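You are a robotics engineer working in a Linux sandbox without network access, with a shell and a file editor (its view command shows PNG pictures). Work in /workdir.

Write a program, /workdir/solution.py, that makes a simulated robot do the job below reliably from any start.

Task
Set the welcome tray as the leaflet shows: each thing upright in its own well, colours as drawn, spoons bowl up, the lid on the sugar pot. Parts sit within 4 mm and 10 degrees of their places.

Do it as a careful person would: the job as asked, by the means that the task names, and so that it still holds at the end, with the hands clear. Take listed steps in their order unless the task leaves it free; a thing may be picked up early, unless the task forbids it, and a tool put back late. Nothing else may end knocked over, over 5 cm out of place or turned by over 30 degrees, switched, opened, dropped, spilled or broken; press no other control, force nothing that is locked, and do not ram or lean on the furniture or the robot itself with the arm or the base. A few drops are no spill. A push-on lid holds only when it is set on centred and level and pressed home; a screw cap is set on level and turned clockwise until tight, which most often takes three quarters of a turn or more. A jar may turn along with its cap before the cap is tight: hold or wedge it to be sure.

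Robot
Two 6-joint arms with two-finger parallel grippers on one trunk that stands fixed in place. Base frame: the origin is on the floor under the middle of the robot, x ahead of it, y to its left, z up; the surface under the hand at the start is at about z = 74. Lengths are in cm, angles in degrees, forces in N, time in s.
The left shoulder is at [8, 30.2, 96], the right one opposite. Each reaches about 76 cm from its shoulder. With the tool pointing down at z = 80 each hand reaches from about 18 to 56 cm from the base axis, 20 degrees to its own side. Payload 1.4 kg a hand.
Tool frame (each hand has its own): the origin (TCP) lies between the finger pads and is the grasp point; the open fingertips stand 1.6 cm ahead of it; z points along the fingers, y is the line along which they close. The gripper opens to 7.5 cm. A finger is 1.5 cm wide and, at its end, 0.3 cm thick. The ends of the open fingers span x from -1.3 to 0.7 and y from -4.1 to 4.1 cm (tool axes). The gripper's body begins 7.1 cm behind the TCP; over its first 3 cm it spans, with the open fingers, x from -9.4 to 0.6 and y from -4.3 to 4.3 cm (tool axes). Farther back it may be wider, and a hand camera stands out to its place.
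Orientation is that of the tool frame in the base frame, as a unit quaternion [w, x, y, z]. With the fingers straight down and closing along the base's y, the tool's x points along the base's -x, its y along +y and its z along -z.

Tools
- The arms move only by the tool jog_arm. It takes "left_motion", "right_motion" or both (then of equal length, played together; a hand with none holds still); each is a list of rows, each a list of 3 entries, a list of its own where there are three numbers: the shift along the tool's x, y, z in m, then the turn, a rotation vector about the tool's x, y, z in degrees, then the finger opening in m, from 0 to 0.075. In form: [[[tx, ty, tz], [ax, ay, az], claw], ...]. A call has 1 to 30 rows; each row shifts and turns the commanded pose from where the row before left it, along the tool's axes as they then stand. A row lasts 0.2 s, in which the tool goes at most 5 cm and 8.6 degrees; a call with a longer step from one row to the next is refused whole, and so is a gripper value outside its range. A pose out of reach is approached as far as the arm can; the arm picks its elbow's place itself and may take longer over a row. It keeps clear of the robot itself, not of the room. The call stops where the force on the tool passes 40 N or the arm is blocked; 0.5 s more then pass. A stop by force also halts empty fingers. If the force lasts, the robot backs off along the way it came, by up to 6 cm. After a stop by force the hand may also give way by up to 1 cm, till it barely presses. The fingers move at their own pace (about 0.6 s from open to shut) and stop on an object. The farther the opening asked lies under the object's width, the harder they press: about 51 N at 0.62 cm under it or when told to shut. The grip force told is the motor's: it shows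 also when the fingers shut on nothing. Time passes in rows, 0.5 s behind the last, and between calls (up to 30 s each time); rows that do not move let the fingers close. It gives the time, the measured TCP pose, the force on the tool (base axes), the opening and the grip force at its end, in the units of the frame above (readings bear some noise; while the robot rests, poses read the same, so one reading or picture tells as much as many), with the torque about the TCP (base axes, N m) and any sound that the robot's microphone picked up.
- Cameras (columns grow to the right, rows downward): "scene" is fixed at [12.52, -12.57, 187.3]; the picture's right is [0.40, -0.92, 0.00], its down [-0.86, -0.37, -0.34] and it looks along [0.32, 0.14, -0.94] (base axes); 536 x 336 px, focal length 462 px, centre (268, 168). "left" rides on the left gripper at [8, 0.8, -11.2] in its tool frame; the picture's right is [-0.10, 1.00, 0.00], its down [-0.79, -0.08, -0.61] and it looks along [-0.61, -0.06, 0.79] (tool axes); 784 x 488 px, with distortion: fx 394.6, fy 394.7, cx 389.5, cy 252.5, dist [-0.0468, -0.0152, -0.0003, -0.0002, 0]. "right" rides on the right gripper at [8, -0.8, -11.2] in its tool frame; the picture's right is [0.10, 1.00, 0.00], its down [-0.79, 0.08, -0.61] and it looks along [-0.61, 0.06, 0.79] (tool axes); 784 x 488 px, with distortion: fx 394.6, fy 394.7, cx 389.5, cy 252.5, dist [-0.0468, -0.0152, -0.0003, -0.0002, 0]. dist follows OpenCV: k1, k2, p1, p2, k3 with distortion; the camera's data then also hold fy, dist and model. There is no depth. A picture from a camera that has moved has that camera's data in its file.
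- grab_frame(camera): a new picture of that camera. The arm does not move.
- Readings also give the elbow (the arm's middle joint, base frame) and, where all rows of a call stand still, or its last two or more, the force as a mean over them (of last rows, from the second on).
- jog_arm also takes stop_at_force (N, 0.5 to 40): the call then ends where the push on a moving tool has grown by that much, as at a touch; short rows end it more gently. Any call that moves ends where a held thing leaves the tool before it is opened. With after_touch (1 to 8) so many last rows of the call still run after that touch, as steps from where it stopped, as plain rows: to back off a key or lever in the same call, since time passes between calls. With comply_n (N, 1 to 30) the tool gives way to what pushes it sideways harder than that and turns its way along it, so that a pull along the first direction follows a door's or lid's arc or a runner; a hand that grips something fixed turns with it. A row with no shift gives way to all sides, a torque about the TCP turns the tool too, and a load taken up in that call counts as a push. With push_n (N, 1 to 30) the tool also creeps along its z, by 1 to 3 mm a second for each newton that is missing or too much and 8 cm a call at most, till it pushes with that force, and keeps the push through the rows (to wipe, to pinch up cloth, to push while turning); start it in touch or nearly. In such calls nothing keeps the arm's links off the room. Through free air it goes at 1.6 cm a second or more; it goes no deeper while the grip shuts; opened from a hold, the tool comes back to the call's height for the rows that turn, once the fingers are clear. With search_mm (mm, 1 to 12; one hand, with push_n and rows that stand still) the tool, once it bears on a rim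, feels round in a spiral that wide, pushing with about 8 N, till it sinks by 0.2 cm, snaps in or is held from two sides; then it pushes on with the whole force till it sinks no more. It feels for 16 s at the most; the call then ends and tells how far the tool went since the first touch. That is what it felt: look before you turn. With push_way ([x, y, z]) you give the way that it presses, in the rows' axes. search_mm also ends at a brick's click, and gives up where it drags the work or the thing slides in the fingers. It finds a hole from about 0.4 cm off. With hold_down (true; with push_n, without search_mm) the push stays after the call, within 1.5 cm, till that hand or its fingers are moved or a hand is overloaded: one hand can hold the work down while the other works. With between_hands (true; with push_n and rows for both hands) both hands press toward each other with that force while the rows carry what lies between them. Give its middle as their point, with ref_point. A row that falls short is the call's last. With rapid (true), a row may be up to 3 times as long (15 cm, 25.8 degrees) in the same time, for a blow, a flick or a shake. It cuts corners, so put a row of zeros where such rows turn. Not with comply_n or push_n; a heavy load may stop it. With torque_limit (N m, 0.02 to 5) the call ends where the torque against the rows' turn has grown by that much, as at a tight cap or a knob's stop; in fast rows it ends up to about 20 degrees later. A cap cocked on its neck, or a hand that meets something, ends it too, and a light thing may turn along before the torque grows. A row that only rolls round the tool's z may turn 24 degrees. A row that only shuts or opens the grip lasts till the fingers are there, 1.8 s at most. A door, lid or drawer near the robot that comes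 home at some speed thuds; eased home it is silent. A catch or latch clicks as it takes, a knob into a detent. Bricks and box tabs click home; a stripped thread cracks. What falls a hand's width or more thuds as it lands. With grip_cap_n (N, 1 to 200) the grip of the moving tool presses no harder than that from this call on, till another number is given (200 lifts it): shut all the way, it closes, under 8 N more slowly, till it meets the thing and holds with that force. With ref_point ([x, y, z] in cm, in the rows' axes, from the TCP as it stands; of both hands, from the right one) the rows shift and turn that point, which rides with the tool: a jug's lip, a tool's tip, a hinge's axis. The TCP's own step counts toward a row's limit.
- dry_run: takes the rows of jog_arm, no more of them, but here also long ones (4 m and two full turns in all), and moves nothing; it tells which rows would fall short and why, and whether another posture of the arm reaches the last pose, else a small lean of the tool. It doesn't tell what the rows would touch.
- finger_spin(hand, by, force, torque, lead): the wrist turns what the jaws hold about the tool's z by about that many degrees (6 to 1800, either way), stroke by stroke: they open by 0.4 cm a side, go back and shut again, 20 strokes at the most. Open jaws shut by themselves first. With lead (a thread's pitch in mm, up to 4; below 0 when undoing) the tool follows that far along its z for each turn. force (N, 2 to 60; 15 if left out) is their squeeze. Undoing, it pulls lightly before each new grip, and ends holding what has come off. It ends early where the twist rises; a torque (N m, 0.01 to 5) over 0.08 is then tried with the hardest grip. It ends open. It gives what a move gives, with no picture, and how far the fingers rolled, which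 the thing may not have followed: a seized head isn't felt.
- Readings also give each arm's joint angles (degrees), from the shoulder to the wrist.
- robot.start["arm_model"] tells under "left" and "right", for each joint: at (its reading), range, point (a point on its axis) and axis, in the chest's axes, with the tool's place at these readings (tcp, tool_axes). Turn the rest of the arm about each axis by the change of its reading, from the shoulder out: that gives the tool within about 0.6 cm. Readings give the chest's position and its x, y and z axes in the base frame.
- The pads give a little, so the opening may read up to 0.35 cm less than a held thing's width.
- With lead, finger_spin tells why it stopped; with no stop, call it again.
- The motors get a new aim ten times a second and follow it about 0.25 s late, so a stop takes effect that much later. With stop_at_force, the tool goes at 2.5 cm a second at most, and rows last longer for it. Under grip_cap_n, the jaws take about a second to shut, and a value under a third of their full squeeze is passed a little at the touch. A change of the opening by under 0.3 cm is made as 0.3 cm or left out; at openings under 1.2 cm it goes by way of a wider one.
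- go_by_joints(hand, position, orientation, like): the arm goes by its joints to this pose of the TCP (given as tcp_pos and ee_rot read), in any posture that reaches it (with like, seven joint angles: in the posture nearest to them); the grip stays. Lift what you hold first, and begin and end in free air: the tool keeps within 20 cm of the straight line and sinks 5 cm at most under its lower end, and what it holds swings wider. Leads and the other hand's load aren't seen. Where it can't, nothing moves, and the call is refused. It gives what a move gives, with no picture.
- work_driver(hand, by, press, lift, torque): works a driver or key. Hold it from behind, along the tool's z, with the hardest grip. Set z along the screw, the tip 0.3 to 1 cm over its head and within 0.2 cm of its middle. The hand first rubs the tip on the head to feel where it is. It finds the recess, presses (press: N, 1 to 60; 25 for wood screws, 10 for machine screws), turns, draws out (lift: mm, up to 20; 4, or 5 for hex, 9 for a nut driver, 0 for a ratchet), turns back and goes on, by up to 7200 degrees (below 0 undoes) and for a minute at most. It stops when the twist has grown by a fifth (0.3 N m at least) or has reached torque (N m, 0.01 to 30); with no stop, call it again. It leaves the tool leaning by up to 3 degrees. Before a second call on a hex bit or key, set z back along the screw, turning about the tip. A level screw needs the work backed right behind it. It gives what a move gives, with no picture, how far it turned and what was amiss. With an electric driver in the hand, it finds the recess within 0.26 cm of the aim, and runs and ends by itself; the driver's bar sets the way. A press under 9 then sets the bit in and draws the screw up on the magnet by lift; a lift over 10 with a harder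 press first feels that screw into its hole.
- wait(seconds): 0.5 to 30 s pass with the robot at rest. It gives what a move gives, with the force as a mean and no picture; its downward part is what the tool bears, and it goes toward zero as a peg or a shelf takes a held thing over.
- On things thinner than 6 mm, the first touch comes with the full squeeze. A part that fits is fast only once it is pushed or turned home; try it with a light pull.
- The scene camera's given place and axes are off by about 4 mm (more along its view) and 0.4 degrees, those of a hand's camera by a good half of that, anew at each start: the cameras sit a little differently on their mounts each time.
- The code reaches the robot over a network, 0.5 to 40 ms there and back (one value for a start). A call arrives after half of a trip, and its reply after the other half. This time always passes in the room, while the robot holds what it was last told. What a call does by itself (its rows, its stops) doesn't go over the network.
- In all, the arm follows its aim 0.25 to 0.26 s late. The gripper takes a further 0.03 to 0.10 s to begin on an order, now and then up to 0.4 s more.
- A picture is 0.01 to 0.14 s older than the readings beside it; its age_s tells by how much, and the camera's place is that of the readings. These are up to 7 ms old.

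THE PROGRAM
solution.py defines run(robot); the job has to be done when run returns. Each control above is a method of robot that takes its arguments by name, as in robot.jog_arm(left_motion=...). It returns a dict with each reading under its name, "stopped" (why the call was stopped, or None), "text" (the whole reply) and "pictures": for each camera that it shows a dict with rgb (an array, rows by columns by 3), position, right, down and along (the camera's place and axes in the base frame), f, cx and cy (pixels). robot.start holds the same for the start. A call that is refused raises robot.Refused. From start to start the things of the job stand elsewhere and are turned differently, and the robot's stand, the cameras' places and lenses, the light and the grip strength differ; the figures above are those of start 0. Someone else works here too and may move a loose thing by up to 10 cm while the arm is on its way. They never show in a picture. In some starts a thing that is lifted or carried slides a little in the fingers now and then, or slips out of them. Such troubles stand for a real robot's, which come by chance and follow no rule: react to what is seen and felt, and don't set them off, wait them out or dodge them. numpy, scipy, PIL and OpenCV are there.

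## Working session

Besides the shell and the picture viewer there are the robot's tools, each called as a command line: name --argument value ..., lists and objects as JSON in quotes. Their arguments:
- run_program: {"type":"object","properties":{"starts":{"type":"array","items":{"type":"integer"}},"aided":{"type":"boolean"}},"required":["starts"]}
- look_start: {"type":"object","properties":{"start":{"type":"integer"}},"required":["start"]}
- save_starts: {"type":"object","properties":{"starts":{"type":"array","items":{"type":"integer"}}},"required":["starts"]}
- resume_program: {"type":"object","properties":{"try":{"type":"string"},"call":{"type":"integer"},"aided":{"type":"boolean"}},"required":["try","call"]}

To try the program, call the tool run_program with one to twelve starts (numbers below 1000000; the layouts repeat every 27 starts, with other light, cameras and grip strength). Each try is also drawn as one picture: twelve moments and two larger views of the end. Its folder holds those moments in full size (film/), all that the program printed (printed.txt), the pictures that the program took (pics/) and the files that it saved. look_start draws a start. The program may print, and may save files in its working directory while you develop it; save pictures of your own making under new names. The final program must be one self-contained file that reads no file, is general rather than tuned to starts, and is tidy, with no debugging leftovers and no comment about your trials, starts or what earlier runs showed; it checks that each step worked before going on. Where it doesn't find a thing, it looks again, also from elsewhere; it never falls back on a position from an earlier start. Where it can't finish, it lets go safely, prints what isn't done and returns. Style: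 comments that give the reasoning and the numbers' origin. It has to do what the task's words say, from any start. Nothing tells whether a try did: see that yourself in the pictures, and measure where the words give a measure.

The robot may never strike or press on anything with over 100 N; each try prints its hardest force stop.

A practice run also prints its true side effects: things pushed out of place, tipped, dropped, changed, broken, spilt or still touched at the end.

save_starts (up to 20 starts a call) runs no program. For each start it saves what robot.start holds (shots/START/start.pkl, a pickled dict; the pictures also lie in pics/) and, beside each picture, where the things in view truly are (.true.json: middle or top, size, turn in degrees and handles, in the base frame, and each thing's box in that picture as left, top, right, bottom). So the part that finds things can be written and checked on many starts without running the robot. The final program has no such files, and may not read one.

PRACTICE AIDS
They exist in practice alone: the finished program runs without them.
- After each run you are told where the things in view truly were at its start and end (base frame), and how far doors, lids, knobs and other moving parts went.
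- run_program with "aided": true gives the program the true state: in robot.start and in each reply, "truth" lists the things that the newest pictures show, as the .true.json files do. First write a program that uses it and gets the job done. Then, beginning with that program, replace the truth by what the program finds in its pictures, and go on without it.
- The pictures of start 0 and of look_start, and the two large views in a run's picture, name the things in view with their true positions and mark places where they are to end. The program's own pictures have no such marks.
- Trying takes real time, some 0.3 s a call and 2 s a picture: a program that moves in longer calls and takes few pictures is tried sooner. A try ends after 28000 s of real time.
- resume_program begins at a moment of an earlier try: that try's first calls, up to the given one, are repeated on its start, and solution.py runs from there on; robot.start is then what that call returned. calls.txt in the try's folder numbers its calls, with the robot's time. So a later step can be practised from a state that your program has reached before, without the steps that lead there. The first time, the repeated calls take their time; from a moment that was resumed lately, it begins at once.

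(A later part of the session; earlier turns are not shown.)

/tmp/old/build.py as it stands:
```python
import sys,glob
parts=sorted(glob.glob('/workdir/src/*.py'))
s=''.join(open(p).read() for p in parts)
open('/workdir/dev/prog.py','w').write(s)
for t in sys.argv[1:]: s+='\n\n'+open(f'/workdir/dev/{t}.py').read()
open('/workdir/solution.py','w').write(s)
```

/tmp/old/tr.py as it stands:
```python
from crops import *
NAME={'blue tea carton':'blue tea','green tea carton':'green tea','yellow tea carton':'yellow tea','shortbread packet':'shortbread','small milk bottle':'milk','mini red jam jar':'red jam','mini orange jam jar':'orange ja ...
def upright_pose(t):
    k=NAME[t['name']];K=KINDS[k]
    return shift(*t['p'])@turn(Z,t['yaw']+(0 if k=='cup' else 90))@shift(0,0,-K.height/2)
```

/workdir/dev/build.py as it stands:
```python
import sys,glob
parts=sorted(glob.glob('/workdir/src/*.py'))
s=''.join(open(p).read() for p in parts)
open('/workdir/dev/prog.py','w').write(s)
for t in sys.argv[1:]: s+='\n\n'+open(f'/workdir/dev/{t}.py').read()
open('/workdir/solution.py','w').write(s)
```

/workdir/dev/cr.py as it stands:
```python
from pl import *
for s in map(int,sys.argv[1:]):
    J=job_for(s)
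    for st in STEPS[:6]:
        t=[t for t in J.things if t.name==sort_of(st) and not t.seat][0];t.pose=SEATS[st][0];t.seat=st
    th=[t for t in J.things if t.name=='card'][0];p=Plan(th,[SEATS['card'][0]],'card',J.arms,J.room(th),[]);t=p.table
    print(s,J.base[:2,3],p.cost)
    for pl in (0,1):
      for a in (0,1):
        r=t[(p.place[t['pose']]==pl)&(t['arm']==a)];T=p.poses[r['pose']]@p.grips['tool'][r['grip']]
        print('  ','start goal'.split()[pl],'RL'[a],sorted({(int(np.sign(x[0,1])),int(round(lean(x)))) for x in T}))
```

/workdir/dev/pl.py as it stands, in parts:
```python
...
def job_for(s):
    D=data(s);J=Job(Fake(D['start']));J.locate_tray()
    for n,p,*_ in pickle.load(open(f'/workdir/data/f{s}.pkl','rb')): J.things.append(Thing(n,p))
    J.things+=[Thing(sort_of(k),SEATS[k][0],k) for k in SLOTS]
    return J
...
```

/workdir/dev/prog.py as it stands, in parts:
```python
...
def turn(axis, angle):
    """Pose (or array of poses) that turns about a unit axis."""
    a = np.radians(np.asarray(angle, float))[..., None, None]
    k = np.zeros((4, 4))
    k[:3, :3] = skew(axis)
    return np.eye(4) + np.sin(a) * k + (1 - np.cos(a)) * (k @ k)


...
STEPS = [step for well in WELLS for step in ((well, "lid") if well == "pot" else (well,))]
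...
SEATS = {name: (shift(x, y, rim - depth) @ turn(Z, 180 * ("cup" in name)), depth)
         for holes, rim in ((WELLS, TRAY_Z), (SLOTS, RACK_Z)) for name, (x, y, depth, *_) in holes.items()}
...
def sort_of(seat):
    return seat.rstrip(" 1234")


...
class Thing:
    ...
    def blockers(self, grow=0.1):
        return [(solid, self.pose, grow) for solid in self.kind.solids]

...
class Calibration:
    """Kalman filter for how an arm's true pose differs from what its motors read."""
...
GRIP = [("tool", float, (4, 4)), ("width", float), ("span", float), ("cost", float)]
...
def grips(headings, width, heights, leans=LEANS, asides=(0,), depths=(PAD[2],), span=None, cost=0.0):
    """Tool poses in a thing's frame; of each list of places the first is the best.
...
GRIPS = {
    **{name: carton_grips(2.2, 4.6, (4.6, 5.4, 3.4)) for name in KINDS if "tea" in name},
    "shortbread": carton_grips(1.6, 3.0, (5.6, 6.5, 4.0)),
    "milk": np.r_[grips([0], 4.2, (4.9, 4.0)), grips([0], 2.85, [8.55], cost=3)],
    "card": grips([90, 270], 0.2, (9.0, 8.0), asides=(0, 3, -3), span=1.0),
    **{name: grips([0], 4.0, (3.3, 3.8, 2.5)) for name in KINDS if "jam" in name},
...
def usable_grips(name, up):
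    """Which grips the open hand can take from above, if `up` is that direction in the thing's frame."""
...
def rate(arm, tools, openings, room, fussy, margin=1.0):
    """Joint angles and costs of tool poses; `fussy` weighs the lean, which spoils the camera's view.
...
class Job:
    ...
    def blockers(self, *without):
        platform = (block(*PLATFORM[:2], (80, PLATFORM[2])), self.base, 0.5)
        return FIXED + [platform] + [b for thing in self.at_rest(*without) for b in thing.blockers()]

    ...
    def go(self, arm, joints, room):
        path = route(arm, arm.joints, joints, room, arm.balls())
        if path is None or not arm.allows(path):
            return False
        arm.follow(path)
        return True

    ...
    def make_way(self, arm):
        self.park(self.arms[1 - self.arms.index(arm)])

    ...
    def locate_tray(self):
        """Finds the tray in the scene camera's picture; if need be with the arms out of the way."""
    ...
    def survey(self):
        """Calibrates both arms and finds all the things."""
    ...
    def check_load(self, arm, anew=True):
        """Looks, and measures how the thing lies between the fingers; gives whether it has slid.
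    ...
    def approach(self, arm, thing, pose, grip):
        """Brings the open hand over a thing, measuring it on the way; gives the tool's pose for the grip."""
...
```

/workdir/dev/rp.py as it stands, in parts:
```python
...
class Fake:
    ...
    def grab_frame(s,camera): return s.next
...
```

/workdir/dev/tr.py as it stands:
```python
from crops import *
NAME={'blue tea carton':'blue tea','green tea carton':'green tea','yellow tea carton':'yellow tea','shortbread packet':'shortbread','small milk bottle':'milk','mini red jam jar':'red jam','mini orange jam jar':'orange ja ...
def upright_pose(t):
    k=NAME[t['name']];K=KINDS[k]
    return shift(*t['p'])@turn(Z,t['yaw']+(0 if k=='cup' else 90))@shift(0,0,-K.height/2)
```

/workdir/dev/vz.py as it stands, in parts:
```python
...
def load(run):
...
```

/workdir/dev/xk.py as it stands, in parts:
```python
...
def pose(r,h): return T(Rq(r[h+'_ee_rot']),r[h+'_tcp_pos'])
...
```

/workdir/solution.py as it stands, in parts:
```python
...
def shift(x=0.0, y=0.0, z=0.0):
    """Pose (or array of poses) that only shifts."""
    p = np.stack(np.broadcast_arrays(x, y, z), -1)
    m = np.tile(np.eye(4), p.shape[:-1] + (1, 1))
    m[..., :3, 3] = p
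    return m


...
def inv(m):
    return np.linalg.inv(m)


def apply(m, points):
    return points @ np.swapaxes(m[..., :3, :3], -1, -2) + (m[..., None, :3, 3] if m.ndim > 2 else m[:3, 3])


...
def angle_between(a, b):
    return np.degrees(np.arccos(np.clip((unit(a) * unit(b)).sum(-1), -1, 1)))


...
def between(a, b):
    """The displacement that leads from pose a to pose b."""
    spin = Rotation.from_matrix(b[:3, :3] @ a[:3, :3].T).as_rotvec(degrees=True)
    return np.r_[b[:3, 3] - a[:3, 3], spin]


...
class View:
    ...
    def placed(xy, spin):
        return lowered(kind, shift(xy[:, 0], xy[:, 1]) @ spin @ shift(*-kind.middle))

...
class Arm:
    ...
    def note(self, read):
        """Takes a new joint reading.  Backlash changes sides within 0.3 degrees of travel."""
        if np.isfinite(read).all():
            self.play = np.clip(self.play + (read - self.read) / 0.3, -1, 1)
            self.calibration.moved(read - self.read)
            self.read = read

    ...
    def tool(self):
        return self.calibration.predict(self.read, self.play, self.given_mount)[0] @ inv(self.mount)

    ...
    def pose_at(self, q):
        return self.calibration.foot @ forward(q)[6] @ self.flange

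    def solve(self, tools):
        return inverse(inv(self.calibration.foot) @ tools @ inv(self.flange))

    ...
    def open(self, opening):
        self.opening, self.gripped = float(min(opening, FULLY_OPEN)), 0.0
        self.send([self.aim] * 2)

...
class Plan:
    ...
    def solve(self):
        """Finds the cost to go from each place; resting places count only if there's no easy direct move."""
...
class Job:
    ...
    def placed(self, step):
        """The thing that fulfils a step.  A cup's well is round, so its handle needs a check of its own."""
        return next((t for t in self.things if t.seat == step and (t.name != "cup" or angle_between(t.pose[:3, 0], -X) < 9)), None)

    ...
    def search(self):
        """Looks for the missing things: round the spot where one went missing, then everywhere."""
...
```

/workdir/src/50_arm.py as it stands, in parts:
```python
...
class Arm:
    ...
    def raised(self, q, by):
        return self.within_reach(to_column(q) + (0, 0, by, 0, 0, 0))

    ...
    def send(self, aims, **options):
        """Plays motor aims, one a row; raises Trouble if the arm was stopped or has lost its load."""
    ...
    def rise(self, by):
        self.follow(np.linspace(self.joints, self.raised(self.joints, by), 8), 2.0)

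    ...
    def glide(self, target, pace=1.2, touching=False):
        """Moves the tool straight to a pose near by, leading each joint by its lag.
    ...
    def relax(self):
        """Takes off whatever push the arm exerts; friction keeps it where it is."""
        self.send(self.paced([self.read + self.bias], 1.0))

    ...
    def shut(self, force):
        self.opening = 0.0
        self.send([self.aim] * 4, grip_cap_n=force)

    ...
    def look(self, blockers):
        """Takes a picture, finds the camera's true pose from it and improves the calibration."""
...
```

View /workdir/start0/pics/000_scene.png

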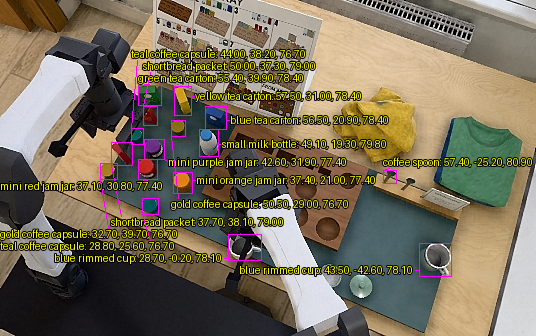

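```bash
cd /workdir/dev; cat > spy.py <<'EOF'
# ---- dev logging
import traceback as _tb
np.set_printoptions(precision=2,suppress=True,linewidth=200)
_NAME={'blue tea carton':'blue tea','green tea carton':'green tea','yellow tea carton':'yellow tea','shortbread packet':'shortbread','small milk bottle':'milk','mini red jam jar':'red jam','mini orange jam jar':'orange jam','mini purple jam jar':'purple jam','gold coffee capsule':'gold capsule','teal coffee capsule':'teal capsule','blue rimmed cup':'cup','coffee spoon':'spoon','green sugar pot':'pot','sugar pot lid':'lid','welcome card':'card'}
class _G: f=None; R=None; J=None; o=None; pic=0; al=[]; troubles=0; budget=1700; maxtr=14
class _Abort(BaseException): pass
def _log(*a): _print(f'{_G.R.n:4d}',*a,file=_G.f,flush=True)
_print=print
def print(*a,**k):
    _log('PRINT',*a); _G.troubles+=1
    if str(a[0]).startswith(('Not done','The tray')): _print(*a,**k)
def _wrap(cls,name,after=None,before=None):
    f=getattr(cls,name)
    def g(self,*a,**k):
        b=before(self,*a,**k) if before else None
        r=f(self,*a,**k)
        if after: after(self,r,b,*a,**k)
        return r
    setattr(cls,name,g)
def _truth(th):
    T=_G.R.truth
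    if not T: return ''
    if _G.o is None:
        sp=[t for t in _G.R.start['truth'] if t['name']=='coffee spoon']
        if not sp: return ''
        s=max(sp,key=lambda t:t['centre'][1])
        _G.o=np.array([round((s['centre'][0]-2.4)/5)*5+2.4-9.55+.3,round((s['centre'][1]+.2)/5)*5-.2+23.0-.27,0])
    c=[t for t in T if _NAME.get(t['name'])==th.name]
    if not c: return ''
    p=th.centre+(1.05*th.pose[:3,0] if th.name=='cup' else 0)
    t=min(c,key=lambda t:np.linalg.norm(t['centre']-_G.o-p))
    return f"err{p-(t['centre']-_G.o)} tilt {angle_between(th.pose[:3,2],Z):.0f}/{t['tilt']}"
_align=align
def align(view,guess,doubt,blockers,tries=1):
    r=_align(view,guess,doubt,blockers,tries); _G.al.append(f'{r[1]}/{r[2]:.2f} d{np.linalg.norm(between(guess,view.pose)[:3]):.2f},{np.linalg.norm(between(guess,view.pose)[3:]):.2f}'); return r
def _snap(view=None):
    _G.R.note('state',pic=_G.pic,pose=None if view is None else view.pose,things=[(t.name,t.pose,t.seat) for t in _G.J.things])
def _a_look(arm,v,b,*a):
    _G.pic+=1; v.pic=_G.pic; _log('  pic',_G.pic,arm.name,*_G.al); _snap(v)
_wrap(Arm,'look',_a_look,lambda *a:_G.al.clear())
_wrap(Arm,'glide',lambda arm,r,b,t,*a,**k:_log('   glide',b,'miss',between(t,arm.tool)[:3],f'{np.linalg.norm(between(t,arm.tool)[3:]):.1f}',(arm.tool@arm.hold)[:3,3] if arm.load else ''),lambda arm,t,*a,**k:between(arm.tool,t)[:3])
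_wrap(Arm,'stir',lambda arm,r,b,x:_log('   stir',x,(arm.tool@arm.hold)[:3,3]))
_wrap(Arm,'shut',lambda arm,r,b,f:_log('  shut',arm.width,arm.reply[arm.name+'_finger_force']))
_wrap(Arm,'allows',lambda arm,r,b,p:None if r else _log('  REFUSED',arm.name,p[-1],arm.pose_at(p[-1])[:3,3]))
_wrap(Arm,'find_fingers',lambda arm,r,b,v:_log('mount',arm.mount[:3,3]-arm.given_mount[:3,3],arm.calibration.state[:24]))
_examine=examine
def examine(*a,**k):
    _G.seen=_examine(*a,**k); return _G.seen
def _a_conf(J,r,b,th,views):
    s=_G.seen
    if s: _log('  confirm',th.name,r,th.seat or '',f'c{s.colour:.2f} s{s.share:.2f} d{np.linalg.norm(s.centre-b):.2f}',th.centre if th.seat else '',_truth(th)); _snap()
def _b_conf(J,th,v):
    _G.seen=None; return th.centre
_wrap(Job,'confirm',_a_conf,_b_conf)
def _a_load(J,r,b,arm,**k):
    m=shift(*arm.load.kind.middle); _log('  load','SLID' if r else '',f's{arm.load.share:.2f} w{arm.width} dh',between(b@m,arm.hold@m),'foot',arm.load.pose[:3,3],_truth(arm.load)); _snap()
_wrap(Job,'check_load',_a_load,lambda J,arm,**k:arm.taken)
_lean=lambda T:np.degrees(np.arctan2(-T[2,0],-T[2,2]))
_wrap(Job,'approach',None,lambda J,arm,th,pose,g:_log('PICK',th.name,arm.name,th.centre,f"lean {_lean(pose@g['tool']):.0f} w{g['width']} site",apply(g['tool'],np.array([-.2,0,.6])),arm.solve(pose@g['tool']).round()))
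_wrap(Job,'set_down',lambda J,r,b,arm,t,d:_log(' DOWN',r,(arm.tool@arm.hold)[:3,3]-t[:3,3]),lambda J,arm,t,d:_log(' PUT',t[:3,3],d,f'lean {_lean(t@inv(arm.hold)):.0f}',arm.solve(t@inv(arm.hold)).round()))
def _check(*a):
    if _G.R.n>_G.budget or _G.troubles>_G.maxtr: raise _Abort()
_wrap(Job,'fulfil',None,lambda J,s:None if J.placed(s) else _log('=====',s,f'cpu {_tm.process_time():.0f}'))
_wrap(Job,'advance',None,_check)
_wrap(Job,'search',lambda J,r,b:(_log('SEARCHED, missing',J.missing),_snap()),lambda J:(_check(),_log('SEARCH',J.missing)))
_wrap(Job,'survey',lambda J,r,b:([_log(' found',t.name,t.seat or '',t.centre,f"c{t.colour:.2f} s{t.share:.2f}",_truth(t)) for t in J.things],_snap()))
_wrap(Job,'__init__',lambda J,*a:setattr(_G,'J',J))
_run=run
def run(robot):
    _G.R=Rec(robot); _G.f=open('log.txt','w')
    try: _run(_G.R)
    except _Abort: _log('ABORT'); _print('aborted')
    except Exception: _log(_tb.format_exc()); _print('Error')
    _log('END',f'cpu {_tm.process_time():.0f}')
EOF
cat > sm.py <<'EOF'
# one line per step ; -q: only steps with something odd
import sys,re,glob
def rd(r): return r if '/' in r else '/workdir/runs/'+r if 'start' in r else sorted(glob.glob(f'/workdir/runs/*_start{r}'))[-1]
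quiet='-q' in sys.argv
for r in [a for a in sys.argv[1:] if a!='-q']:
    t=open(rd(r)+'/log.txt').read();print('##',rd(r).split('/')[-1],t.strip().split('\n')[-1])
    B=re.split(r'\n(?= *\d+ ===== )',t)
    for l in B[0].split('\n'):
        if re.search('PRINT|Error|SEARCHED',l): print(l)
    for b in B[1:]:
        L=b.split('\n');o=[L[0].replace('===== ','').split(' cpu')[0].strip()+':'];st=0;odd=False;last=''
        for i,l in enumerate(L[1:]):
            if 'PICK' in l:
                m=re.search(r'PICK (.*) (left|right).*lean (\S+) w(\S+)',l);o.append(('' if m[1] in o[0] else f'({m[1]})')+f'{m[2][0].upper()}{m[3]}w{m[4]}')
            elif ' stir' in l: st+=1
            elif ' PUT' in l: st=0;o.append('>'+re.search(r'lean (\S+)',l)[1]+('' if re.search(r'\] (1\.\d|0\.\d) lean',l) else 'spot'))
            elif ' DOWN' in l:
                o.append('*'*st+('' if 'True' in l else l.split()[2]));odd|=st>1 or 'True' not in l;st=0
                c=[x for x in L[i+1:i+9] if 'confirm' in x];last=c[0] if c else ''
            elif 'SLID' in l: o.append('slid');odd=True
            elif 'PRINT' in l: o.append('*'*st+'!'+l.split('PRINT')[1].split(':',1)[-1]+';');st=0;odd|='tray is set' not in l
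            elif 'REFUSED' in l: o.append('r')
            elif 'SEARCHED' in l: o.append('S'+l.split('missing')[1].replace(' []',''))
            elif 'Error' in l or 'ABORT' in l: o.append(l);odd=True
        if last: o.append(re.sub(r'\[[^\]]*\] ?(?=err)','',re.split(r'(?=True|False|None)',last)[1]).replace('  ',' '));odd|='True' not in last
        if odd or not quiet: print(' '.join(x for x in o if x))
EOF
python build.py rec spy; python -c "import ast;ast.parse(open('/workdir/solution.py').read())"; python cr.py 0 1 3 6 9
```

```text
0 [-48.2   2.2] inf
   start R [(-1, -28), (-1, -15), (-1, 0), (-1, 12), (-1, 24), (1, -15), (1, 0), (1, 12), (1, 24), (1, 36), (1, 46), (1, 55)]
   start L []
   goal R [(-1, 36), (-1, 46), (-1, 55), (-1, 62), (1, -35), (1, -28), (1, -15)]
   goal L [(-1, -35), (-1, -28), (-1, -15), (1, 36), (1, 46), (1, 55), (1, 62), (1, 75)]
1 [-47.3  17.1] inf
   start R [(-1, -28), (-1, -15), (-1, 0), (1, 24), (1, 36), (1, 46), (1, 55), (1, 62)]
   start L []
   goal R [(-1, 0), (-1, 12), (-1, 24), (-1, 36), (-1, 46), (-1, 55), (-1, 62), (1, -35), (1, -28), (1, -15), (1, 0), (1, 12), (1, 24)]
   goal L [(1, 55), (1, 62), (1, 75)]
3 [-43.    2.6] 15.827036180650124
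   start R [(-1, -28), (-1, -15), (-1, 0), (-1, 12), (-1, 24), (-1, 36), (1, -35), (1, -28), (1, -15), (1, 0), (1, 12), (1, 24), (1, 36), (1, 46), (1, 55), (1, 62)]
   start L []
   goal R [(-1, 12), (-1, 24), (-1, 36), (-1, 46), (-1, 55), (-1, 62), (1, -35), (1, -28), (1, -15), (1, 0)]
   goal L [(-1, -35), (-1, -28), (-1, -15), (1, 12), (1, 24), (1, 36), (1, 46), (1, 55), (1, 62), (1, 75)]
6 [-53.2   2.3] inf
   start R []
   start L []
   goal R []
   goal L [(1, 75)]
9 [-53.9  12.8] inf
   start R []
   start L []
   goal R []
   goal L []
```

```bash
cd /workdir; grep -l "welcome card" -r shots start0 pics --include=*.true.json 2>/dev/null | head -5; python - <<'EOF'
import glob,json
seen=set()
for f in glob.glob('/workdir/**/*.true.json',recursive=True):
    try: d=json.load(open(f))
    except: continue
    L=d if isinstance(d,list) else d.get('things',d)
    for t in L:
        if isinstance(t,dict) and t.get('name') not in seen:
            seen.add(t['name']);print({k:v for k,v in t.items() if k!='box'})
EOF
grep -n "card" runs/016_start*/log.txt | head -30
```

```text
{'name': 'blue tea carton', 'centre': [51.5, 20.9, 78.4], 'size': [4.6, 2.2, 6.4], 'yaw': -90.0, 'tilt': 0, 'foot_top_z': [75.2, 81.6]}
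{'name': 'green tea carton', 'centre': [52.6, 47.0, 76.3], 'size': [4.6, 2.2, 6.4], 'yaw': 177.0, 'tilt': 90, 'foot_top_z': [74.0, 78.6]}
{'name': 'yellow tea carton', 'centre': [51.8, 27.7, 78.4], 'size': [4.6, 2.2, 6.4], 'yaw': 108.0, 'tilt': 0, 'foot_top_z': [75.2, 81.6]}
{'name': 'shortbread packet', 'centre': [40.8, 37.6, 79.0], 'size': [3.0, 1.6, 7.6], 'yaw': 20.0, 'tilt': 0, 'foot_top_z': [75.2, 82.8]}
{'name': 'small milk bottle', 'centre': [41.9, 19.4, 79.8], 'size': [4.2, 4.2, 9.2], 'yaw': -170.0, 'tilt': 0, 'foot_top_z': [75.2, 84.4]}
{'name': 'mini red jam jar', 'centre': [46.4, 30.5, 77.4], 'size': [4.0, 4.0, 4.4], 'yaw': -104.0, 'tilt': 0, 'foot_top_z': [75.2, 79.6]}
{'name': 'mini orange jam jar', 'centre': [32.7, 27.8, 77.4], 'size': [4.0, 4.0, 4.4], 'yaw': -116.0, 'tilt': 0, 'foot_top_z': [75.2, 79.6]}
{'name': 'mini purple jam jar', 'centre': [27.3, 8.5, 77.4], 'size': [4.0, 4.0, 4.4], 'yaw': 118.0, 'tilt': 0, 'foot_top_z': [75.2, 79.6]}
{'name': 'gold coffee capsule', 'centre': [28.6, 33.9, 76.7], 'size': [3.6, 3.6, 3.0], 'yaw': 175.0, 'tilt': 0, 'foot_top_z': [75.2, 78.2]}
{'name': 'teal coffee capsule', 'centre': [23.1, 2.3, 76.7], 'size': [3.6, 3.6, 3.0], 'yaw': 78.0, 'tilt': 0, 'foot_top_z': [75.2, 78.2]}
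{'name': 'blue rimmed cup', 'centre': [23.0, -6.6, 78.1], 'size': [7.8, 5.7, 5.8], 'yaw': 172.0, 'tilt': 0, 'foot_top_z': [75.2, 81.0]}
{'name': 'coffee spoon', 'centre': [52.4, -25.2, 80.9], 'size': [2.2, 0.5, 10.7], 'yaw': -90.0, 'tilt': 1, 'foot_top_z': [75.6, 86.3]}
runs/016_start0/log.txt:31:  83  found card [  9.07 -36.75  80.85] c0.00 s0.00 
runs/016_start0/log.txt:156: 190   confirm card True c0.16 s0.85 d0.10 [  9.07 -36.71  80.76] 
runs/016_start0/log.txt:291: 316 ===== card cpu 49
runs/016_start0/log.txt:292: 318 PICK card right [  9.07 -36.71  80.76] lean 24 w0.1 site [0. 0. 9.] [ -7.  58. -42.  67. -23.  83.]
runs/016_start0/log.txt:294: 321   confirm card True c0.18 s0.93 d0.09 [  9.07 -36.76  80.83] 
runs/016_start0/log.txt:296: 324   confirm card True c0.27 s0.82 d0.06 [  9.07 -36.8   80.89] 
runs/016_start0/log.txt:315: 343   confirm card None c-0.12 s0.45 d0.00  
runs/016_start0/log.txt:316: 347 PICK card left [-16.56  -9.59  80.4 ] lean 36 w0.1 site [0. 0. 9.] [-65.  33.   7.  20.  20. -30.]
runs/016_start0/log.txt:318: 350   confirm card None c-0.24 s0.43 d0.00  
runs/016_start0/log.txt:319: 350 PRINT card: the card is not where it was
runs/016_start0/log.txt:320: 351 SEARCH ['card']
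runs/016_start0/log.txt:342: 365 PRINT card: no way to move the card
runs/016_start0/log.txt:343: 366 PRINT card: no way to move the card
runs/016_start0/log.txt:344: 367 PRINT card: no way to move the card
runs/016_start0/log.txt:345: 368 PRINT card: no way to move the card
runs/016_start0/log.txt:346: 369 PRINT card: no way to move the card
runs/016_start0/log.txt:347: 370 PRINT card: no way to move the card
runs/016_start0/log.txt:559: 558   confirm card True c0.39 s0.59 d0.27  
runs/016_start0/log.txt:584: 576   confirm card True c0.34 s0.55 d0.28  
runs/016_start0/log.txt:859: 821   confirm card True c0.60 s0.69 d0.21  
runs/016_start0/log.txt:896: 878   confirm card True c0.61 s0.68 d0.16  
runs/016_start0/log.txt:936: 937   confirm card True c0.65 s1.00 d0.49  
runs/016_start0/log.txt:1019:1040   confirm card True c0.64 s1.00 d0.06  
runs/016_start0/log.txt:1122:1130   confirm card True c0.65 s1.00 d0.04  
runs/016_start0/log.txt:1157:1187   confirm card True c0.63 s1.00 d0.03  
runs/016_start0/log.txt:1197:1246   confirm card True c0.56 s1.00 d0.02  
runs/016_start0/log.txt:1237:1306   confirm card True c0.36 s1.00 d0.02  
runs/016_start0/log.txt:1277:1368   confirm card True c0.57 s1.00 d0.01  
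runs/016_start0/log.txt:1317:1427   confirm card True c0.45 s0.79 d0.02  
runs/016_start0/log.txt:1357:1488   confirm card True c0.41 s0.99 d0.03  
```

```bash
cd /workdir/dev; cat > cr2.py <<'EOF'
from pl import *
# needed tilt of the card at start and goal
XY={0:(57.4,-25.2),1:(57.4,-40.2),14:(57.4,-30.2),20:(57.4,-35.2),6:(62.4,-25.2),8:(62.4,-30.2),9:(62.4,-35.2),24:(62.4,-40.2),2:(52.4,-30.2),3:(52.4,-25.2),12:(52.4,-45.2)}
J=job_for(0)
for st in STEPS[:6]:
    t=[t for t in J.things if t.name==sort_of(st) and not t.seat][0];t.pose=SEATS[st][0];t.seat=st
th=[t for t in J.things if t.name=='card'][0]
J.things=[t for t in J.things if t.seat]
leans=np.arange(-60,81,5);sites=[(9.6,0),(9.6,3.6),(9.6,-3.6),(8,3.8),(8,-3.8)]
G=[(h,l,z,a) for h in (90,270) for l in leans for z,a in sites]
T=np.array([grips([h],.2,[z],[l],[a])['tool'][0] for h,l,z,a in G])
ok=np.array([0]*len(G),bool)
import prog
prog.GRIPS['card']=np.array([(t,.2,1.0,0) for t in T],GRIP);ok=usable_grips.__wrapped__('card',(0,0,1))
for s,(x,y) in XY.items():
  for dx in (0,1.5):
    J.base=shift(-(x-9.55+.3+dx),-(y+23-.27))
    for arm in J.arms: arm.calibration=Calibration(J.base@arm.foot_in_base)
    room=J.room(th);need={}
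    for k,arm in enumerate(J.arms):
      for seat in ('card 2','card'):
        n=np.full(len(G),99.)
        for ang in range(30,-1,-1):
            P=SEATS[seat][0]@shift(z=SEATS[seat][1]/2)@turn(Y,-ang)@shift(z=-SEATS[seat][1]/2)
            j,c=rate(arm,P@T,np.full(len(G),1.6),room,np.zeros(len(G)))
            n[np.isfinite(c)&ok]=ang
        need[k,seat]=n
    a,b=need[0,'card 2'],need[0,'card'];i=np.argmin(np.maximum(a+3,b)+.01*(a+b));
    lo=abs(np.array([g[1] for g in G])-10)<=30;i2=np.argmin(np.maximum(a+3,b)+.01*(a+b)+99*~lo)
    print(s,dx,'best',a[i],b[i],G[i],'| low lean',a[i2],b[i2],G[i2],'| min start',a.min(),'goal R',b.min(),'goal L',need[1,'card'].min(),flush=True)
EOF
python cr2.py
```

```text
0 0 best 6.0 8.0 (270, np.int64(-25), 8, -3.8) | low lean 5.0 10.0 (270, np.int64(-20), 8, -3.8) | min start 0.0 goal R 0.0 goal L 0.0
0 1.5 best 9.0 11.0 (90, np.int64(40), 8, 3.8) | low lean 9.0 11.0 (90, np.int64(40), 8, 3.8) | min start 2.0 goal R 0.0 goal L 0.0
1 0 best 5.0 10.0 (90, np.int64(-15), 8, -3.8) | low lean 5.0 10.0 (90, np.int64(-15), 8, -3.8) | min start 0.0 goal R 0.0 goal L 0.0
1 1.5 best 9.0 11.0 (90, np.int64(-10), 8, -3.8) | low lean 9.0 11.0 (90, np.int64(-10), 8, -3.8) | min start 0.0 goal R 1.0 goal L 2.0
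14 0 best 6.0 9.0 (270, np.int64(-10), 8, -3.8) | low lean 6.0 9.0 (270, np.int64(-10), 8, -3.8) | min start 0.0 goal R 0.0 goal L 0.0
14 1.5 best 9.0 11.0 (90, np.int64(30), 8, 3.8) | low lean 9.0 11.0 (90, np.int64(30), 8, 3.8) | min start 2.0 goal R 0.0 goal L 0.0
20 0 best 6.0 10.0 (90, np.int64(15), 8, 3.8) | low lean 6.0 10.0 (90, np.int64(15), 8, 3.8) | min start 0.0 goal R 0.0 goal L 0.0
20 1.5 best 9.0 12.0 (90, np.int64(0), 8, -3.8) | low lean 9.0 12.0 (90, np.int64(0), 8, -3.8) | min start 0.0 goal R 0.0 goal L 0.0
6 0 best 15.0 17.0 (90, np.int64(25), 9.6, -3.6) | low lean 15.0 17.0 (90, np.int64(25), 9.6, -3.6) | min start 8.0 goal R 5.0 goal L 3.0
6 1.5 best 17.0 19.0 (90, np.int64(25), 9.6, -3.6) | low lean 17.0 19.0 (90, np.int64(25), 9.6, -3.6) | min start 11.0 goal R 13.0 goal L 7.0
8 0 best 14.0 18.0 (90, np.int64(10), 9.6, -3.6) | low lean 14.0 18.0 (90, np.int64(10), 9.6, -3.6) | min start 8.0 goal R 4.0 goal L 4.0
8 1.5 best 17.0 19.0 (90, np.int64(30), 9.6, 3.6) | low lean 17.0 19.0 (90, np.int64(30), 9.6, 3.6) | min start 11.0 goal R 7.0 goal L 8.0
9 0 best 15.0 17.0 (90, np.int64(10), 9.6, 0) | low lean 15.0 17.0 (90, np.int64(10), 9.6, 0) | min start 7.0 goal R 5.0 goal L 7.0
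9 1.5 best 17.0 20.0 (90, np.int64(0), 9.6, -3.6) | low lean 17.0 20.0 (90, np.int64(0), 9.6, -3.6) | min start 10.0 goal R 8.0 goal L 12.0
24 0 best 15.0 17.0 (90, np.int64(-10), 9.6, -3.6) | low lean 15.0 17.0 (90, np.int64(-10), 9.6, -3.6) | min start 5.0 goal R 8.0 goal L 13.0
24 1.5 best 17.0 20.0 (90, np.int64(5), 9.6, 3.6) | low lean 17.0 20.0 (90, np.int64(5), 9.6, 3.6) | min start 7.0 goal R 12.0 goal L 17.0
2 0 best 0.0 0.0 (270, np.int64(-15), 8, -3.8) | low lean 0.0 0.0 (270, np.int64(-15), 8, -3.8) | min start 0.0 goal R 0.0 goal L 0.0
2 1.5 best 1.0 4.0 (270, np.int64(-10), 8, -3.8) | low lean 1.0 4.0 (270, np.int64(-10), 8, -3.8) | min start 0.0 goal R 0.0 goal L 0.0
3 0 best 0.0 0.0 (270, np.int64(-10), 8, 3.8) | low lean 0.0 0.0 (270, np.int64(-10), 8, 3.8) | min start 0.0 goal R 0.0 goal L 0.0
3 1.5 best 1.0 4.0 (270, np.int64(-5), 8, 3.8) | low lean 1.0 4.0 (270, np.int64(-5), 8, 3.8) | min start 0.0 goal R 0.0 goal L 0.0
12 0 best 0.0 0.0 (90, np.int64(0), 8, 3.8) | low lean 0.0 0.0 (90, np.int64(0), 8, 3.8) | min start 0.0 goal R 0.0 goal L 0.0
12 1.5 best 1.0 4.0 (90, np.int64(-5), 8, 3.8) | low lean 1.0 4.0 (90, np.int64(-5), 8, 3.8) | min start 0.0 goal R 0.0 goal L 0.0
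```

```bash
cd /workdir; python - <<'EOF'
import pickle,glob
seen={}
for r in ('016_start2','015_start0','013_start2'):
    f=open(f'runs/{r}/log.pkl','rb');n=0
    while n<1500:
        try: name,kw,x=pickle.load(f)
        except Exception: break
        n+=1
        for t in x.get('truth') or []:
            seen.setdefault(t['name'],[]).append(t)
for k,v in seen.items():
    if not any(w in k for w in ('carton','jar','capsule','short','milk')): print(len(v),v[0],'\n     ',v[-1]['centre'],v[-1].get('tilt'), sorted({t.get('tilt') for t in v})[:12])
EOF
```

```text
Traceback (most recent call last):
  File "<stdin>", line 4, in <module>
FileNotFoundError: [Errno 2] No such file or directory: 'runs/013_start2/log.pkl'
```

```bash
cd /workdir; ls runs/*/log.pkl; python - <<'EOF'
import pickle,glob
seen={}
for r in sorted(glob.glob('runs/01[4-6]*/log.pkl')):
    f=open(r,'rb');n=0
    while n<1500:
        try: name,kw,x=pickle.load(f)
        except Exception: break
        n+=1
        for t in x.get('truth') or []:
            seen.setdefault(t['name'],[]).append(t)
for k,v in seen.items():
    if not any(w in k for w in ('carton','jar','capsule','short','milk')): print(len(v),v[0],'\n     ',v[-1]['centre'],v[-1].get('tilt'), sorted({t.get('tilt') for t in v})[:12])
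EOF
```

```text
runs/004_start0/log.pkl
runs/005_start11/log.pkl
runs/005_start2/log.pkl
runs/006_start2/log.pkl
runs/007_start2/log.pkl
runs/008_start0/log.pkl
runs/009_start0/log.pkl
runs/010_start0/log.pkl
runs/011_start1/log.pkl
runs/011_start12/log.pkl
runs/011_start13/log.pkl
runs/011_start15/log.pkl
runs/011_start16/log.pkl
runs/011_start17/log.pkl
runs/011_start19/log.pkl
runs/011_start3/log.pkl
runs/011_start4/log.pkl
runs/011_start6/log.pkl
runs/011_start7/log.pkl
runs/011_start9/log.pkl
runs/014_start0/log.pkl
runs/015_start0/log.pkl
runs/016_start0/log.pkl
runs/016_start2/log.pkl
runs/016_start5/log.pkl
6550 {'name': 'blue rimmed cup', 'centre': [28.7, -0.2, 78.1], 'size': [7.8, 5.7, 5.8], 'yaw': -80.0, 'tilt': 0, 'foot_top_z': [75.2, 81.0]} 
      [29.1, -32.3, 78.1] 0 [0]
2863 {'name': 'coffee spoon', 'centre': [57.4, -25.2, 80.9], 'size': [2.2, 0.5, 10.7], 'yaw': -90.0, 'tilt': 1, 'foot_top_z': [75.6, 86.3]} 
      [52.4, -30.2, 80.9] 2 [0, 1, 2, 5]
412 {'name': 'green sugar pot', 'centre': [24.0, -22.6, 77.2], 'size': [5.2, 5.2, 4.0], 'yaw': -167.0, 'tilt': 0, 'foot_top_z': [75.2, 79.2]} 
      [24.0, -22.6, 77.2] 0 [0]
```

```bash
cd /workdir/dev; cat > xc.py <<'EOF'
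# card experiment in layouts where the tray is far
PIV=9.9
def _askew(seat,real,angle,rise=0):
    return shift(z=rise)@SEATS[seat][0]@turn(Y,-real)@shift(z=PIV)@turn(Y,real-angle)@shift(z=-PIV)
_work=Job.work
def _xwork(J):
    J.locate_tray()
    if J.base[0,3]>-45.5: return _work(J)
    J.survey()
    th=[t for t in J.things if t.name=='card'][0];arm=J.arms[0];J.make_way(arm);room=J.room(th)
    G=grips([90,270],.2,[10.3],(-10,0,10,20),(0,3,-3),span=1.0);need=[]
    for seat in ('card 2','card'):
        n=np.full(len(G),99.)
        for a in range(36,2,-1):
            j,c=rate(arm,_askew(seat,3,a)@G['tool'],np.full(len(G),1.6),room,np.zeros(len(G)));n[np.isfinite(c)]=a
        need.append(n)
    k=np.argmin(need[0]+need[1]+G['cost']);g=G[k];a0,a1=need[0][k],need[1][k];_log('tilts',a0,a1,g['tool'])
    def shot(tag):
        v=arm.look(J.blockers());_log('SHOT',tag,v.pic,'w',arm.width,arm.reply['right_finger_force'],arm.reply['right_contact_force'],arm.tool[:3,3])
        cv2.imwrite(f'x_{tag}.png',v.rgb[::-1,::-1,::-1]);cv2.imwrite(f's_{tag}.png',J.robot.grab_frame(camera='scene')['pictures']['scene']['rgb'][...,::-1])
    tool=J.approach(arm,th,_askew('card 2',3,a0),g);arm.opening=2.6
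    for h in (2.5,.8,0,0): arm.glide(shift(z=h)@tool)
    shot('0round')
    arm.open(0.2+1.2*np.tan(np.radians(a0-3))+.05);arm.send([arm.aim]*4);shot('1near')
    arm.shut(4);shot('2shut')
    arm.taken=arm.hold=inv(g['tool']);arm.load=th;arm.gripped=.2;th.seat=None
    arm.glide(shift(z=1)@tool);shot('3up1')
    arm.glide(shift(z=2.5)@tool);shot('4up2')
    arm.shut(20);J.check_load(arm);shot('5firm')
    d=SEATS['card'][1]
    def at(real,rise,x=0): return shift(x)@_askew('card',real,a1,rise)@inv(arm.hold)
    assert J.go(arm,arm.raised(arm.solve(at(a1,d)),2),J.room())
    J.check_load(arm);arm.glide(at(a1,d+1));arm.glide(at(a1,d+.4),.6);J.check_load(arm,anew=False);arm.glide(at(a1,d+.2),.6);shot('6over')
    arm.glide(at(a1,d-.3),.6);shot('7mouth')
    arm.shut(4);shot('8light')
    for i,r in enumerate(np.linspace(a1,3,4)[1:]): arm.glide(at(r,d-.3),.6,True);shot(f'9arc{i}')
    for i,r in enumerate((.2,-.2)): arm.glide(at(3,r),.6,True);shot(f'adown{i}')
    arm.relax();arm.open(1.8);arm.load=None;shot('bopen')
    arm.glide(shift(z=2.5)@arm.tool);arm.rise(3);shot('cend')
Job.work=_xwork
EOF
python build.py rec spy xc
```

```text
(no output)
```

run_program --starts '[8,14,9]' --aided true

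```text
start 8: the program ran to its end; ended at 177 s after 97 calls; force stops 0; side effects: none; picture: runs/017_start8/film.png
truly, at the start (base frame, cm): blue tea carton middle [63.8, 14.9, 78.4], turned 59.0 degrees; green tea carton middle [61.5, 31.5, 78.4], turned -90.0 degrees; yellow tea carton middle [61.5, 23.7, 78.4], turned -90.0 degrees; shortbread packet middle [47.4, 34.6, 79.0], turned 84.0 degrees; shortbread packet middle [55.1, 22.8, 79.0], turned 49.0 degrees; small milk bottle middle [50.8, 16.4, 79.8], turned 82.0 degrees; mini red jam jar middle [46.5, 24.9, 77.4], turned 85.0 degrees; mini orange jam jar middle [45.0, 16.5, 77.4], turned -90.0 degrees; mini purple jam jar middle [42.7, 33.2, 77.4], turned -94.0 degrees; gold coffee capsule middle [36.0, 9.0, 76.7], turned 66.0 degrees; teal coffee capsule middle [35.0, 2.4, 76.7], turned -2.0 degrees; gold coffee capsule middle [53.6, 30.5, 76.7], turned -8.0 degrees; teal coffee capsule middle [36.5, -5.3, 76.7], turned 21.0 degrees; blue rimmed cup middle [38.7, -30.7, 78.1], turned -172.0 degrees; coffee spoon middle [62.4, -30.2, 80.9], turned -90.0 degrees; blue rimmed cup middle [45.2, -40.6, 78.1], turned 154.0 degrees
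truly, at the end (base frame, cm): blue tea carton middle [63.8, 14.9, 78.4], turned 59.0 degrees; green tea carton middle [61.5, 31.5, 78.4], turned -90.0 degrees; yellow tea carton middle [61.5, 23.7, 78.4], turned -90.0 degrees; shortbread packet middle [47.4, 34.6, 79.0], turned 84.0 degrees; shortbread packet middle [55.1, 22.8, 79.0], turned 49.0 degrees; small milk bottle middle [50.8, 16.4, 79.8], turned 82.0 degrees; mini red jam jar middle [46.5, 24.9, 77.4], turned 85.0 degrees; mini orange jam jar middle [45.0, 16.5, 77.4], turned -90.0 degrees; mini purple jam jar middle [42.7, 33.2, 77.4], turned -94.0 degrees; gold coffee capsule middle [36.0, 9.0, 76.7], turned 66.0 degrees; teal coffee capsule middle [35.0, 2.4, 76.7], turned -2.0 degrees; gold coffee capsule middle [53.6, 30.5, 76.7], turned -8.0 degrees; teal coffee capsule middle [36.5, -5.3, 76.7], turned 21.0 degrees; blue rimmed cup middle [38.7, -30.7, 78.1], turned -172.0 degrees; coffee spoon middle [62.4, -30.2, 80.9], turned -90.0 degrees; blue rimmed cup middle [45.2, -40.6, 78.1], turned 154.0 degrees
Not done: blue tea, green tea, yellow tea, shortbread 1, shortbread 2, milk, card, red jam, orange jam, purple jam, pot, lid, spoon 1, spoon 2, gold capsule 1, teal capsule 1, gold capsule 2, teal capsule 2, cup 1, cup 2

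start 14: the program ran to its end; ended at 197 s after 125 calls; force stops 0; side effects: none; picture: runs/017_start14/film.png
truly, at the start (base frame, cm): blue tea carton middle [53.3, 16.9, 78.4], turned 113.0 degrees; green tea carton middle [55.2, 32.2, 78.4], turned -67.0 degrees; yellow tea carton middle [53.1, 25.2, 78.4], turned -100.0 degrees; shortbread packet middle [48.5, 31.0, 79.0], turned -90.0 degrees; shortbread packet middle [44.8, 30.3, 79.0], turned -44.0 degrees; small milk bottle middle [45.0, 14.5, 79.8], turned -109.0 degrees; mini red jam jar middle [43.5, 23.0, 77.4], turned 93.0 degrees; mini orange jam jar middle [32.1, -1.4, 77.4], turned 117.0 degrees; mini purple jam jar middle [34.1, 31.5, 77.4], turned 5.0 degrees; gold coffee capsule middle [28.0, 32.9, 76.7], turned 56.0 degrees; teal coffee capsule middle [38.1, 22.4, 76.7], turned -174.0 degrees; gold coffee capsule middle [38.4, 15.3, 76.7], turned 89.0 degrees; teal coffee capsule middle [27.9, 12.1, 76.7], turned -133.0 degrees; blue rimmed cup middle [30.4, -13.5, 78.1], turned 4.0 degrees; coffee spoon middle [57.4, -30.2, 80.9], turned -90.0 degrees; blue rimmed cup middle [48.2, -31.7, 78.1], turned -7.0 degrees
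truly, at the end (base frame, cm): blue tea carton middle [53.3, 16.9, 78.4], turned 113.0 degrees; green tea carton middle [55.2, 32.2, 78.4], turned -67.0 degrees; yellow tea carton middle [53.1, 25.2, 78.4], turned -100.0 degrees; shortbread packet middle [48.5, 31.0, 79.0], turned -90.0 degrees; shortbread packet middle [44.8, 30.3, 79.0], turned -44.0 degrees; small milk bottle middle [45.0, 14.5, 79.8], turned -109.0 degrees; mini red jam jar middle [43.5, 23.0, 77.4], turned 93.0 degrees; mini orange jam jar middle [32.1, -1.4, 77.4], turned 117.0 degrees; mini purple jam jar middle [34.1, 31.5, 77.4], turned 5.0 degrees; gold coffee capsule middle [28.0, 32.9, 76.7], turned 56.0 degrees; teal coffee capsule middle [38.1, 22.4, 76.7], turned -174.0 degrees; gold coffee capsule middle [38.4, 15.3, 76.7], turned 89.0 degrees; teal coffee capsule middle [27.9, 12.1, 76.7], turned -133.0 degrees; blue rimmed cup middle [30.4, -13.5, 78.1], turned 4.0 degrees; coffee spoon middle [57.4, -30.2, 80.9], turned -90.0 degrees; blue rimmed cup middle [48.2, -31.7, 78.1], turned -7.0 degrees
Not done: blue tea, green tea, yellow tea, shortbread 1, shortbread 2, milk, card, red jam, orange jam, purple jam, pot, lid, spoon 1, spoon 2, gold capsule 1, teal capsule 1, gold capsule 2, teal capsule 2, cup 1, cup 2

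start 9: the program ran to its end; ended at 192 s after 101 calls; force stops 0; side effects: none; picture: runs/017_start9/film.png
truly, at the start (base frame, cm): blue tea carton middle [62.8, 16.2, 78.4], turned 75.0 degrees; green tea carton middle [62.1, 30.4, 78.4], turned 45.0 degrees; yellow tea carton middle [62.2, 24.1, 78.4], turned 114.0 degrees; shortbread packet middle [46.1, 35.8, 74.8], turned -2.0 degrees; shortbread packet middle [39.8, 23.6, 79.0], turned 114.0 degrees; small milk bottle middle [56.1, 10.1, 79.8], turned 7.0 degrees; mini red jam jar middle [52.2, 19.0, 77.4], turned -82.0 degrees; mini orange jam jar middle [53.5, 26.6, 77.4], turned 64.0 degrees; mini purple jam jar middle [38.9, 17.3, 77.4], turned 84.0 degrees; gold coffee capsule middle [34.2, 27.7, 76.7], turned 112.0 degrees; teal coffee capsule middle [33.7, -2.9, 76.7], turned -47.0 degrees; gold coffee capsule middle [37.8, 4.8, 76.7], turned 44.0 degrees; teal coffee capsule middle [36.5, 11.6, 76.7], turned -90.0 degrees; blue rimmed cup middle [36.6, -42.0, 78.1], turned -57.0 degrees; coffee spoon middle [62.4, -35.2, 80.9], turned -90.0 degrees; blue rimmed cup middle [48.7, -54.1, 78.1], turned 87.0 degrees
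truly, at the end (base frame, cm): blue tea carton middle [62.8, 16.2, 78.4], turned 75.0 degrees; green tea carton middle [62.1, 30.4, 78.4], turned 45.0 degrees; yellow tea carton middle [62.2, 24.1, 78.4], turned 114.0 degrees; shortbread packet middle [46.1, 35.8, 74.8], turned -2.0 degrees; shortbread packet middle [39.8, 23.6, 79.0], turned 114.0 degrees; small milk bottle middle [56.1, 10.1, 79.8], turned 7.0 degrees; mini red jam jar middle [52.2, 19.0, 77.4], turned -82.0 degrees; mini orange jam jar middle [53.5, 26.6, 77.4], turned 64.0 degrees; mini purple jam jar middle [38.9, 17.3, 77.4], turned 84.0 degrees; gold coffee capsule middle [34.2, 27.7, 76.7], turned 112.0 degrees; teal coffee capsule middle [33.7, -2.9, 76.7], turned -47.0 degrees; gold coffee capsule middle [37.8, 4.8, 76.7], turned 44.0 degrees; teal coffee capsule middle [36.5, 11.6, 76.7], turned -90.0 degrees; blue rimmed cup middle [36.6, -42.0, 78.1], turned -57.0 degrees; coffee spoon middle [62.4, -35.2, 80.9], turned -90.0 degrees; blue rimmed cup middle [48.7, -54.1, 78.1], turned 87.0 degrees
Not done: blue tea, green tea, yellow tea, shortbread 1, shortbread 2, milk, card, red jam, orange jam, purple jam, pot, lid, spoon 1, spoon 2, gold capsule 1, teal capsule 1, gold capsule 2, teal capsule 2, cup 1, cup 2
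```

```bash
cd /workdir/runs; for s in 8 14 9; do echo "## $s"; grep -v "  pic\|found" 017_start$s/log.txt | tail -n +3 | cut -c1-170 | tail -48; done
```

```text
## 8
  86   confirm spoon True spoon 3 c0.02 s0.94 d0.08 [  9.23 -22.69  81.  ] err[-0.02  0.04  0.1 ] tilt 1/1
  86   confirm spoon True spoon 4 c-0.07 s0.95 d0.08 [  9.23 -27.49  80.98] err[-0.02 -4.76  0.08] tilt 1/1
  86   confirm card True card 2 c0.23 s0.85 d0.10 [  9.04 -36.71  80.76] 
  88 tilts 17.0 22.0 [[-0.   -1.    0.   -0.  ]
 [-0.94  0.    0.34 -0.39]
 [-0.34  0.   -0.94 10.8 ]
 [ 0.    0.    0.    1.  ]]
  88 PICK card right [  9.04 -36.71  80.76] lean 20 w0.2 site [ 0.   0.  10.3] [ -18.   66.  -59.   74.   24. -109.]
  94 PRINT the right arm does not reach there
  97 PRINT Not done: blue tea, green tea, yellow tea, shortbread 1, shortbread 2, milk, card, red jam, orange jam, purple jam, pot, lid, spoon 1, spoon 2, gold capsule 1,
  97 END cpu 46
## 14
  83   confirm spoon True spoon 3 c0.08 s0.87 d0.09 [  9.22 -22.68  80.99] err[-0.03  0.05  0.09] tilt 1/1
  83   confirm spoon True spoon 4 c0.08 s0.90 d0.09 [  9.22 -27.48  80.98] err[-0.03  0.05  0.08] tilt 1/1
  83   confirm card True card 2 c0.35 s0.88 d0.08 [  9.08 -36.74  80.77] 
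  85 tilts 9.0 6.0 [[ 0.    1.    0.    0.  ]
 [ 0.98 -0.    0.17  0.09]
 [ 0.17  0.   -0.98 10.93]
 [ 0.    0.    0.    1.  ]]
  85 PICK card right [  9.08 -36.74  80.77] lean -10 w0.2 site [ 0.   0.  10.3] [-25.  63. -52.  76.  13.  65.]
  92    glide [-0.    0.12  0.48] miss [ 0.54 -0.21 -0.3 ] 1.4 
  93    glide [-0.54  0.21 -1.4 ] miss [-0.08  0.03  0.78] 0.3 
  94    glide [ 0.08 -0.03 -1.58] miss [-0.57  0.17 -0.61] 1.3 
  95    glide [ 0.57 -0.17  0.61] miss [0.12 0.04 0.06] 0.1 
  96 SHOT 0round 29 w 2.6 0.0 [-1.5, 1.2, -1.0] [  8.47 -36.62  86.54]
 100 SHOT 1near 30 w 0.43 0.1 [-2.5, 0.9, -1.4] [  8.75 -36.65  86.38]
 102   shut 0.25 8.0
 103 SHOT 2shut 31 w 0.25 8.0 [3.5, -2.1, 1.7] [  8.84 -36.64  86.42]
 105    glide [-0.45 -0.02  1.08] miss [ 0.28 -0.09 -0.93] 0.6 [ 10.49 -36.88  75.79]
 106 SHOT 3up1 32 w 0.25 8.2 [-1.7, 2.2, -5.7] [  8.59 -36.76  86.56]
 108    glide [-0.2   0.11  2.44] miss [ 0.77 -0.38 -1.44] 2.4 [ 10.92 -37.57  76.79]
 109 SHOT 4up2 33 w 0.25 4.9 [-7.1, 3.3, -4.2] [  9.2  -37.08  87.68]
 111   shut 0.15 16.1
 112   load  s0.94 w0.15 dh [ 0.03 -0.01  0.06  0.01  0.38  0.21] foot [ 11.24 -37.53  78.24] 
 113 SHOT 5firm 35 w 0.15 16.1 [6.1, -2.5, -0.2] [  9.2  -37.11  89.01]
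 117   load  s0.94 w0.15 dh [ 0.07 -0.01  0.04  0.02  0.78  0.1 ] foot [ 9.42  1.81 78.84] 
 118    glide [ 0.69  0.3  -0.46] miss [0.4  0.01 0.01] 1.3 [10.89  2.05 78.44]
 119    glide [-0.4  -0.01 -0.61] miss [ 0.06 -0.02  0.01] 0.1 [10.31  1.99 77.81]
 120   load  s1.00 w0.15 dh [ 0.25  0.14  0.11 -1.56  2.39 -0.37] foot [10.22  2.12 77.73] 
 120 PRINT the right arm does not reach there
 121    glide [ 0.  0. -1.] miss [ 0.08 -0.    0.76] 0.1 [10.31  2.12 77.49]
 125 PRINT Not done: blue tea, green tea, yellow tea, shortbread 1, shortbread 2, milk, card, red jam, orange jam, purple jam, pot, lid, spoon 1, spoon 2, gold capsule 1,
 125 END cpu 53
## 9
  90   confirm spoon True spoon 3 c0.13 s0.86 d0.05 [  9.24 -22.71  80.97] err[-0.01  0.02  0.07] tilt 1/1
  90   confirm spoon True spoon 4 c0.10 s0.88 d0.07 [  9.25 -27.52  81.  ] err[-0.   -4.79  0.1 ] tilt 1/1
  90   confirm card True card 2 c0.22 s0.83 d0.10 [  8.98 -36.71  80.86] 
  92 tilts 19.0 22.0 [[-0.   -1.    0.   -0.  ]
 [-0.98  0.    0.17 -0.3 ]
 [-0.17  0.   -0.98 10.86]
 [ 0.    0.    0.    1.  ]]
  92 PICK card right [  8.98 -36.71  80.86] lean 10 w0.2 site [ 0.   0.  10.3] [ -20.   65.  -57.   67.   16. -110.]
  98 PRINT the right arm does not reach there
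 101 PRINT Not done: blue tea, green tea, yellow tea, shortbread 1, shortbread 2, milk, card, red jam, orange jam, purple jam, pot, lid, spoon 1, spoon 2, gold capsule 1,
 101 END cpu 46
```

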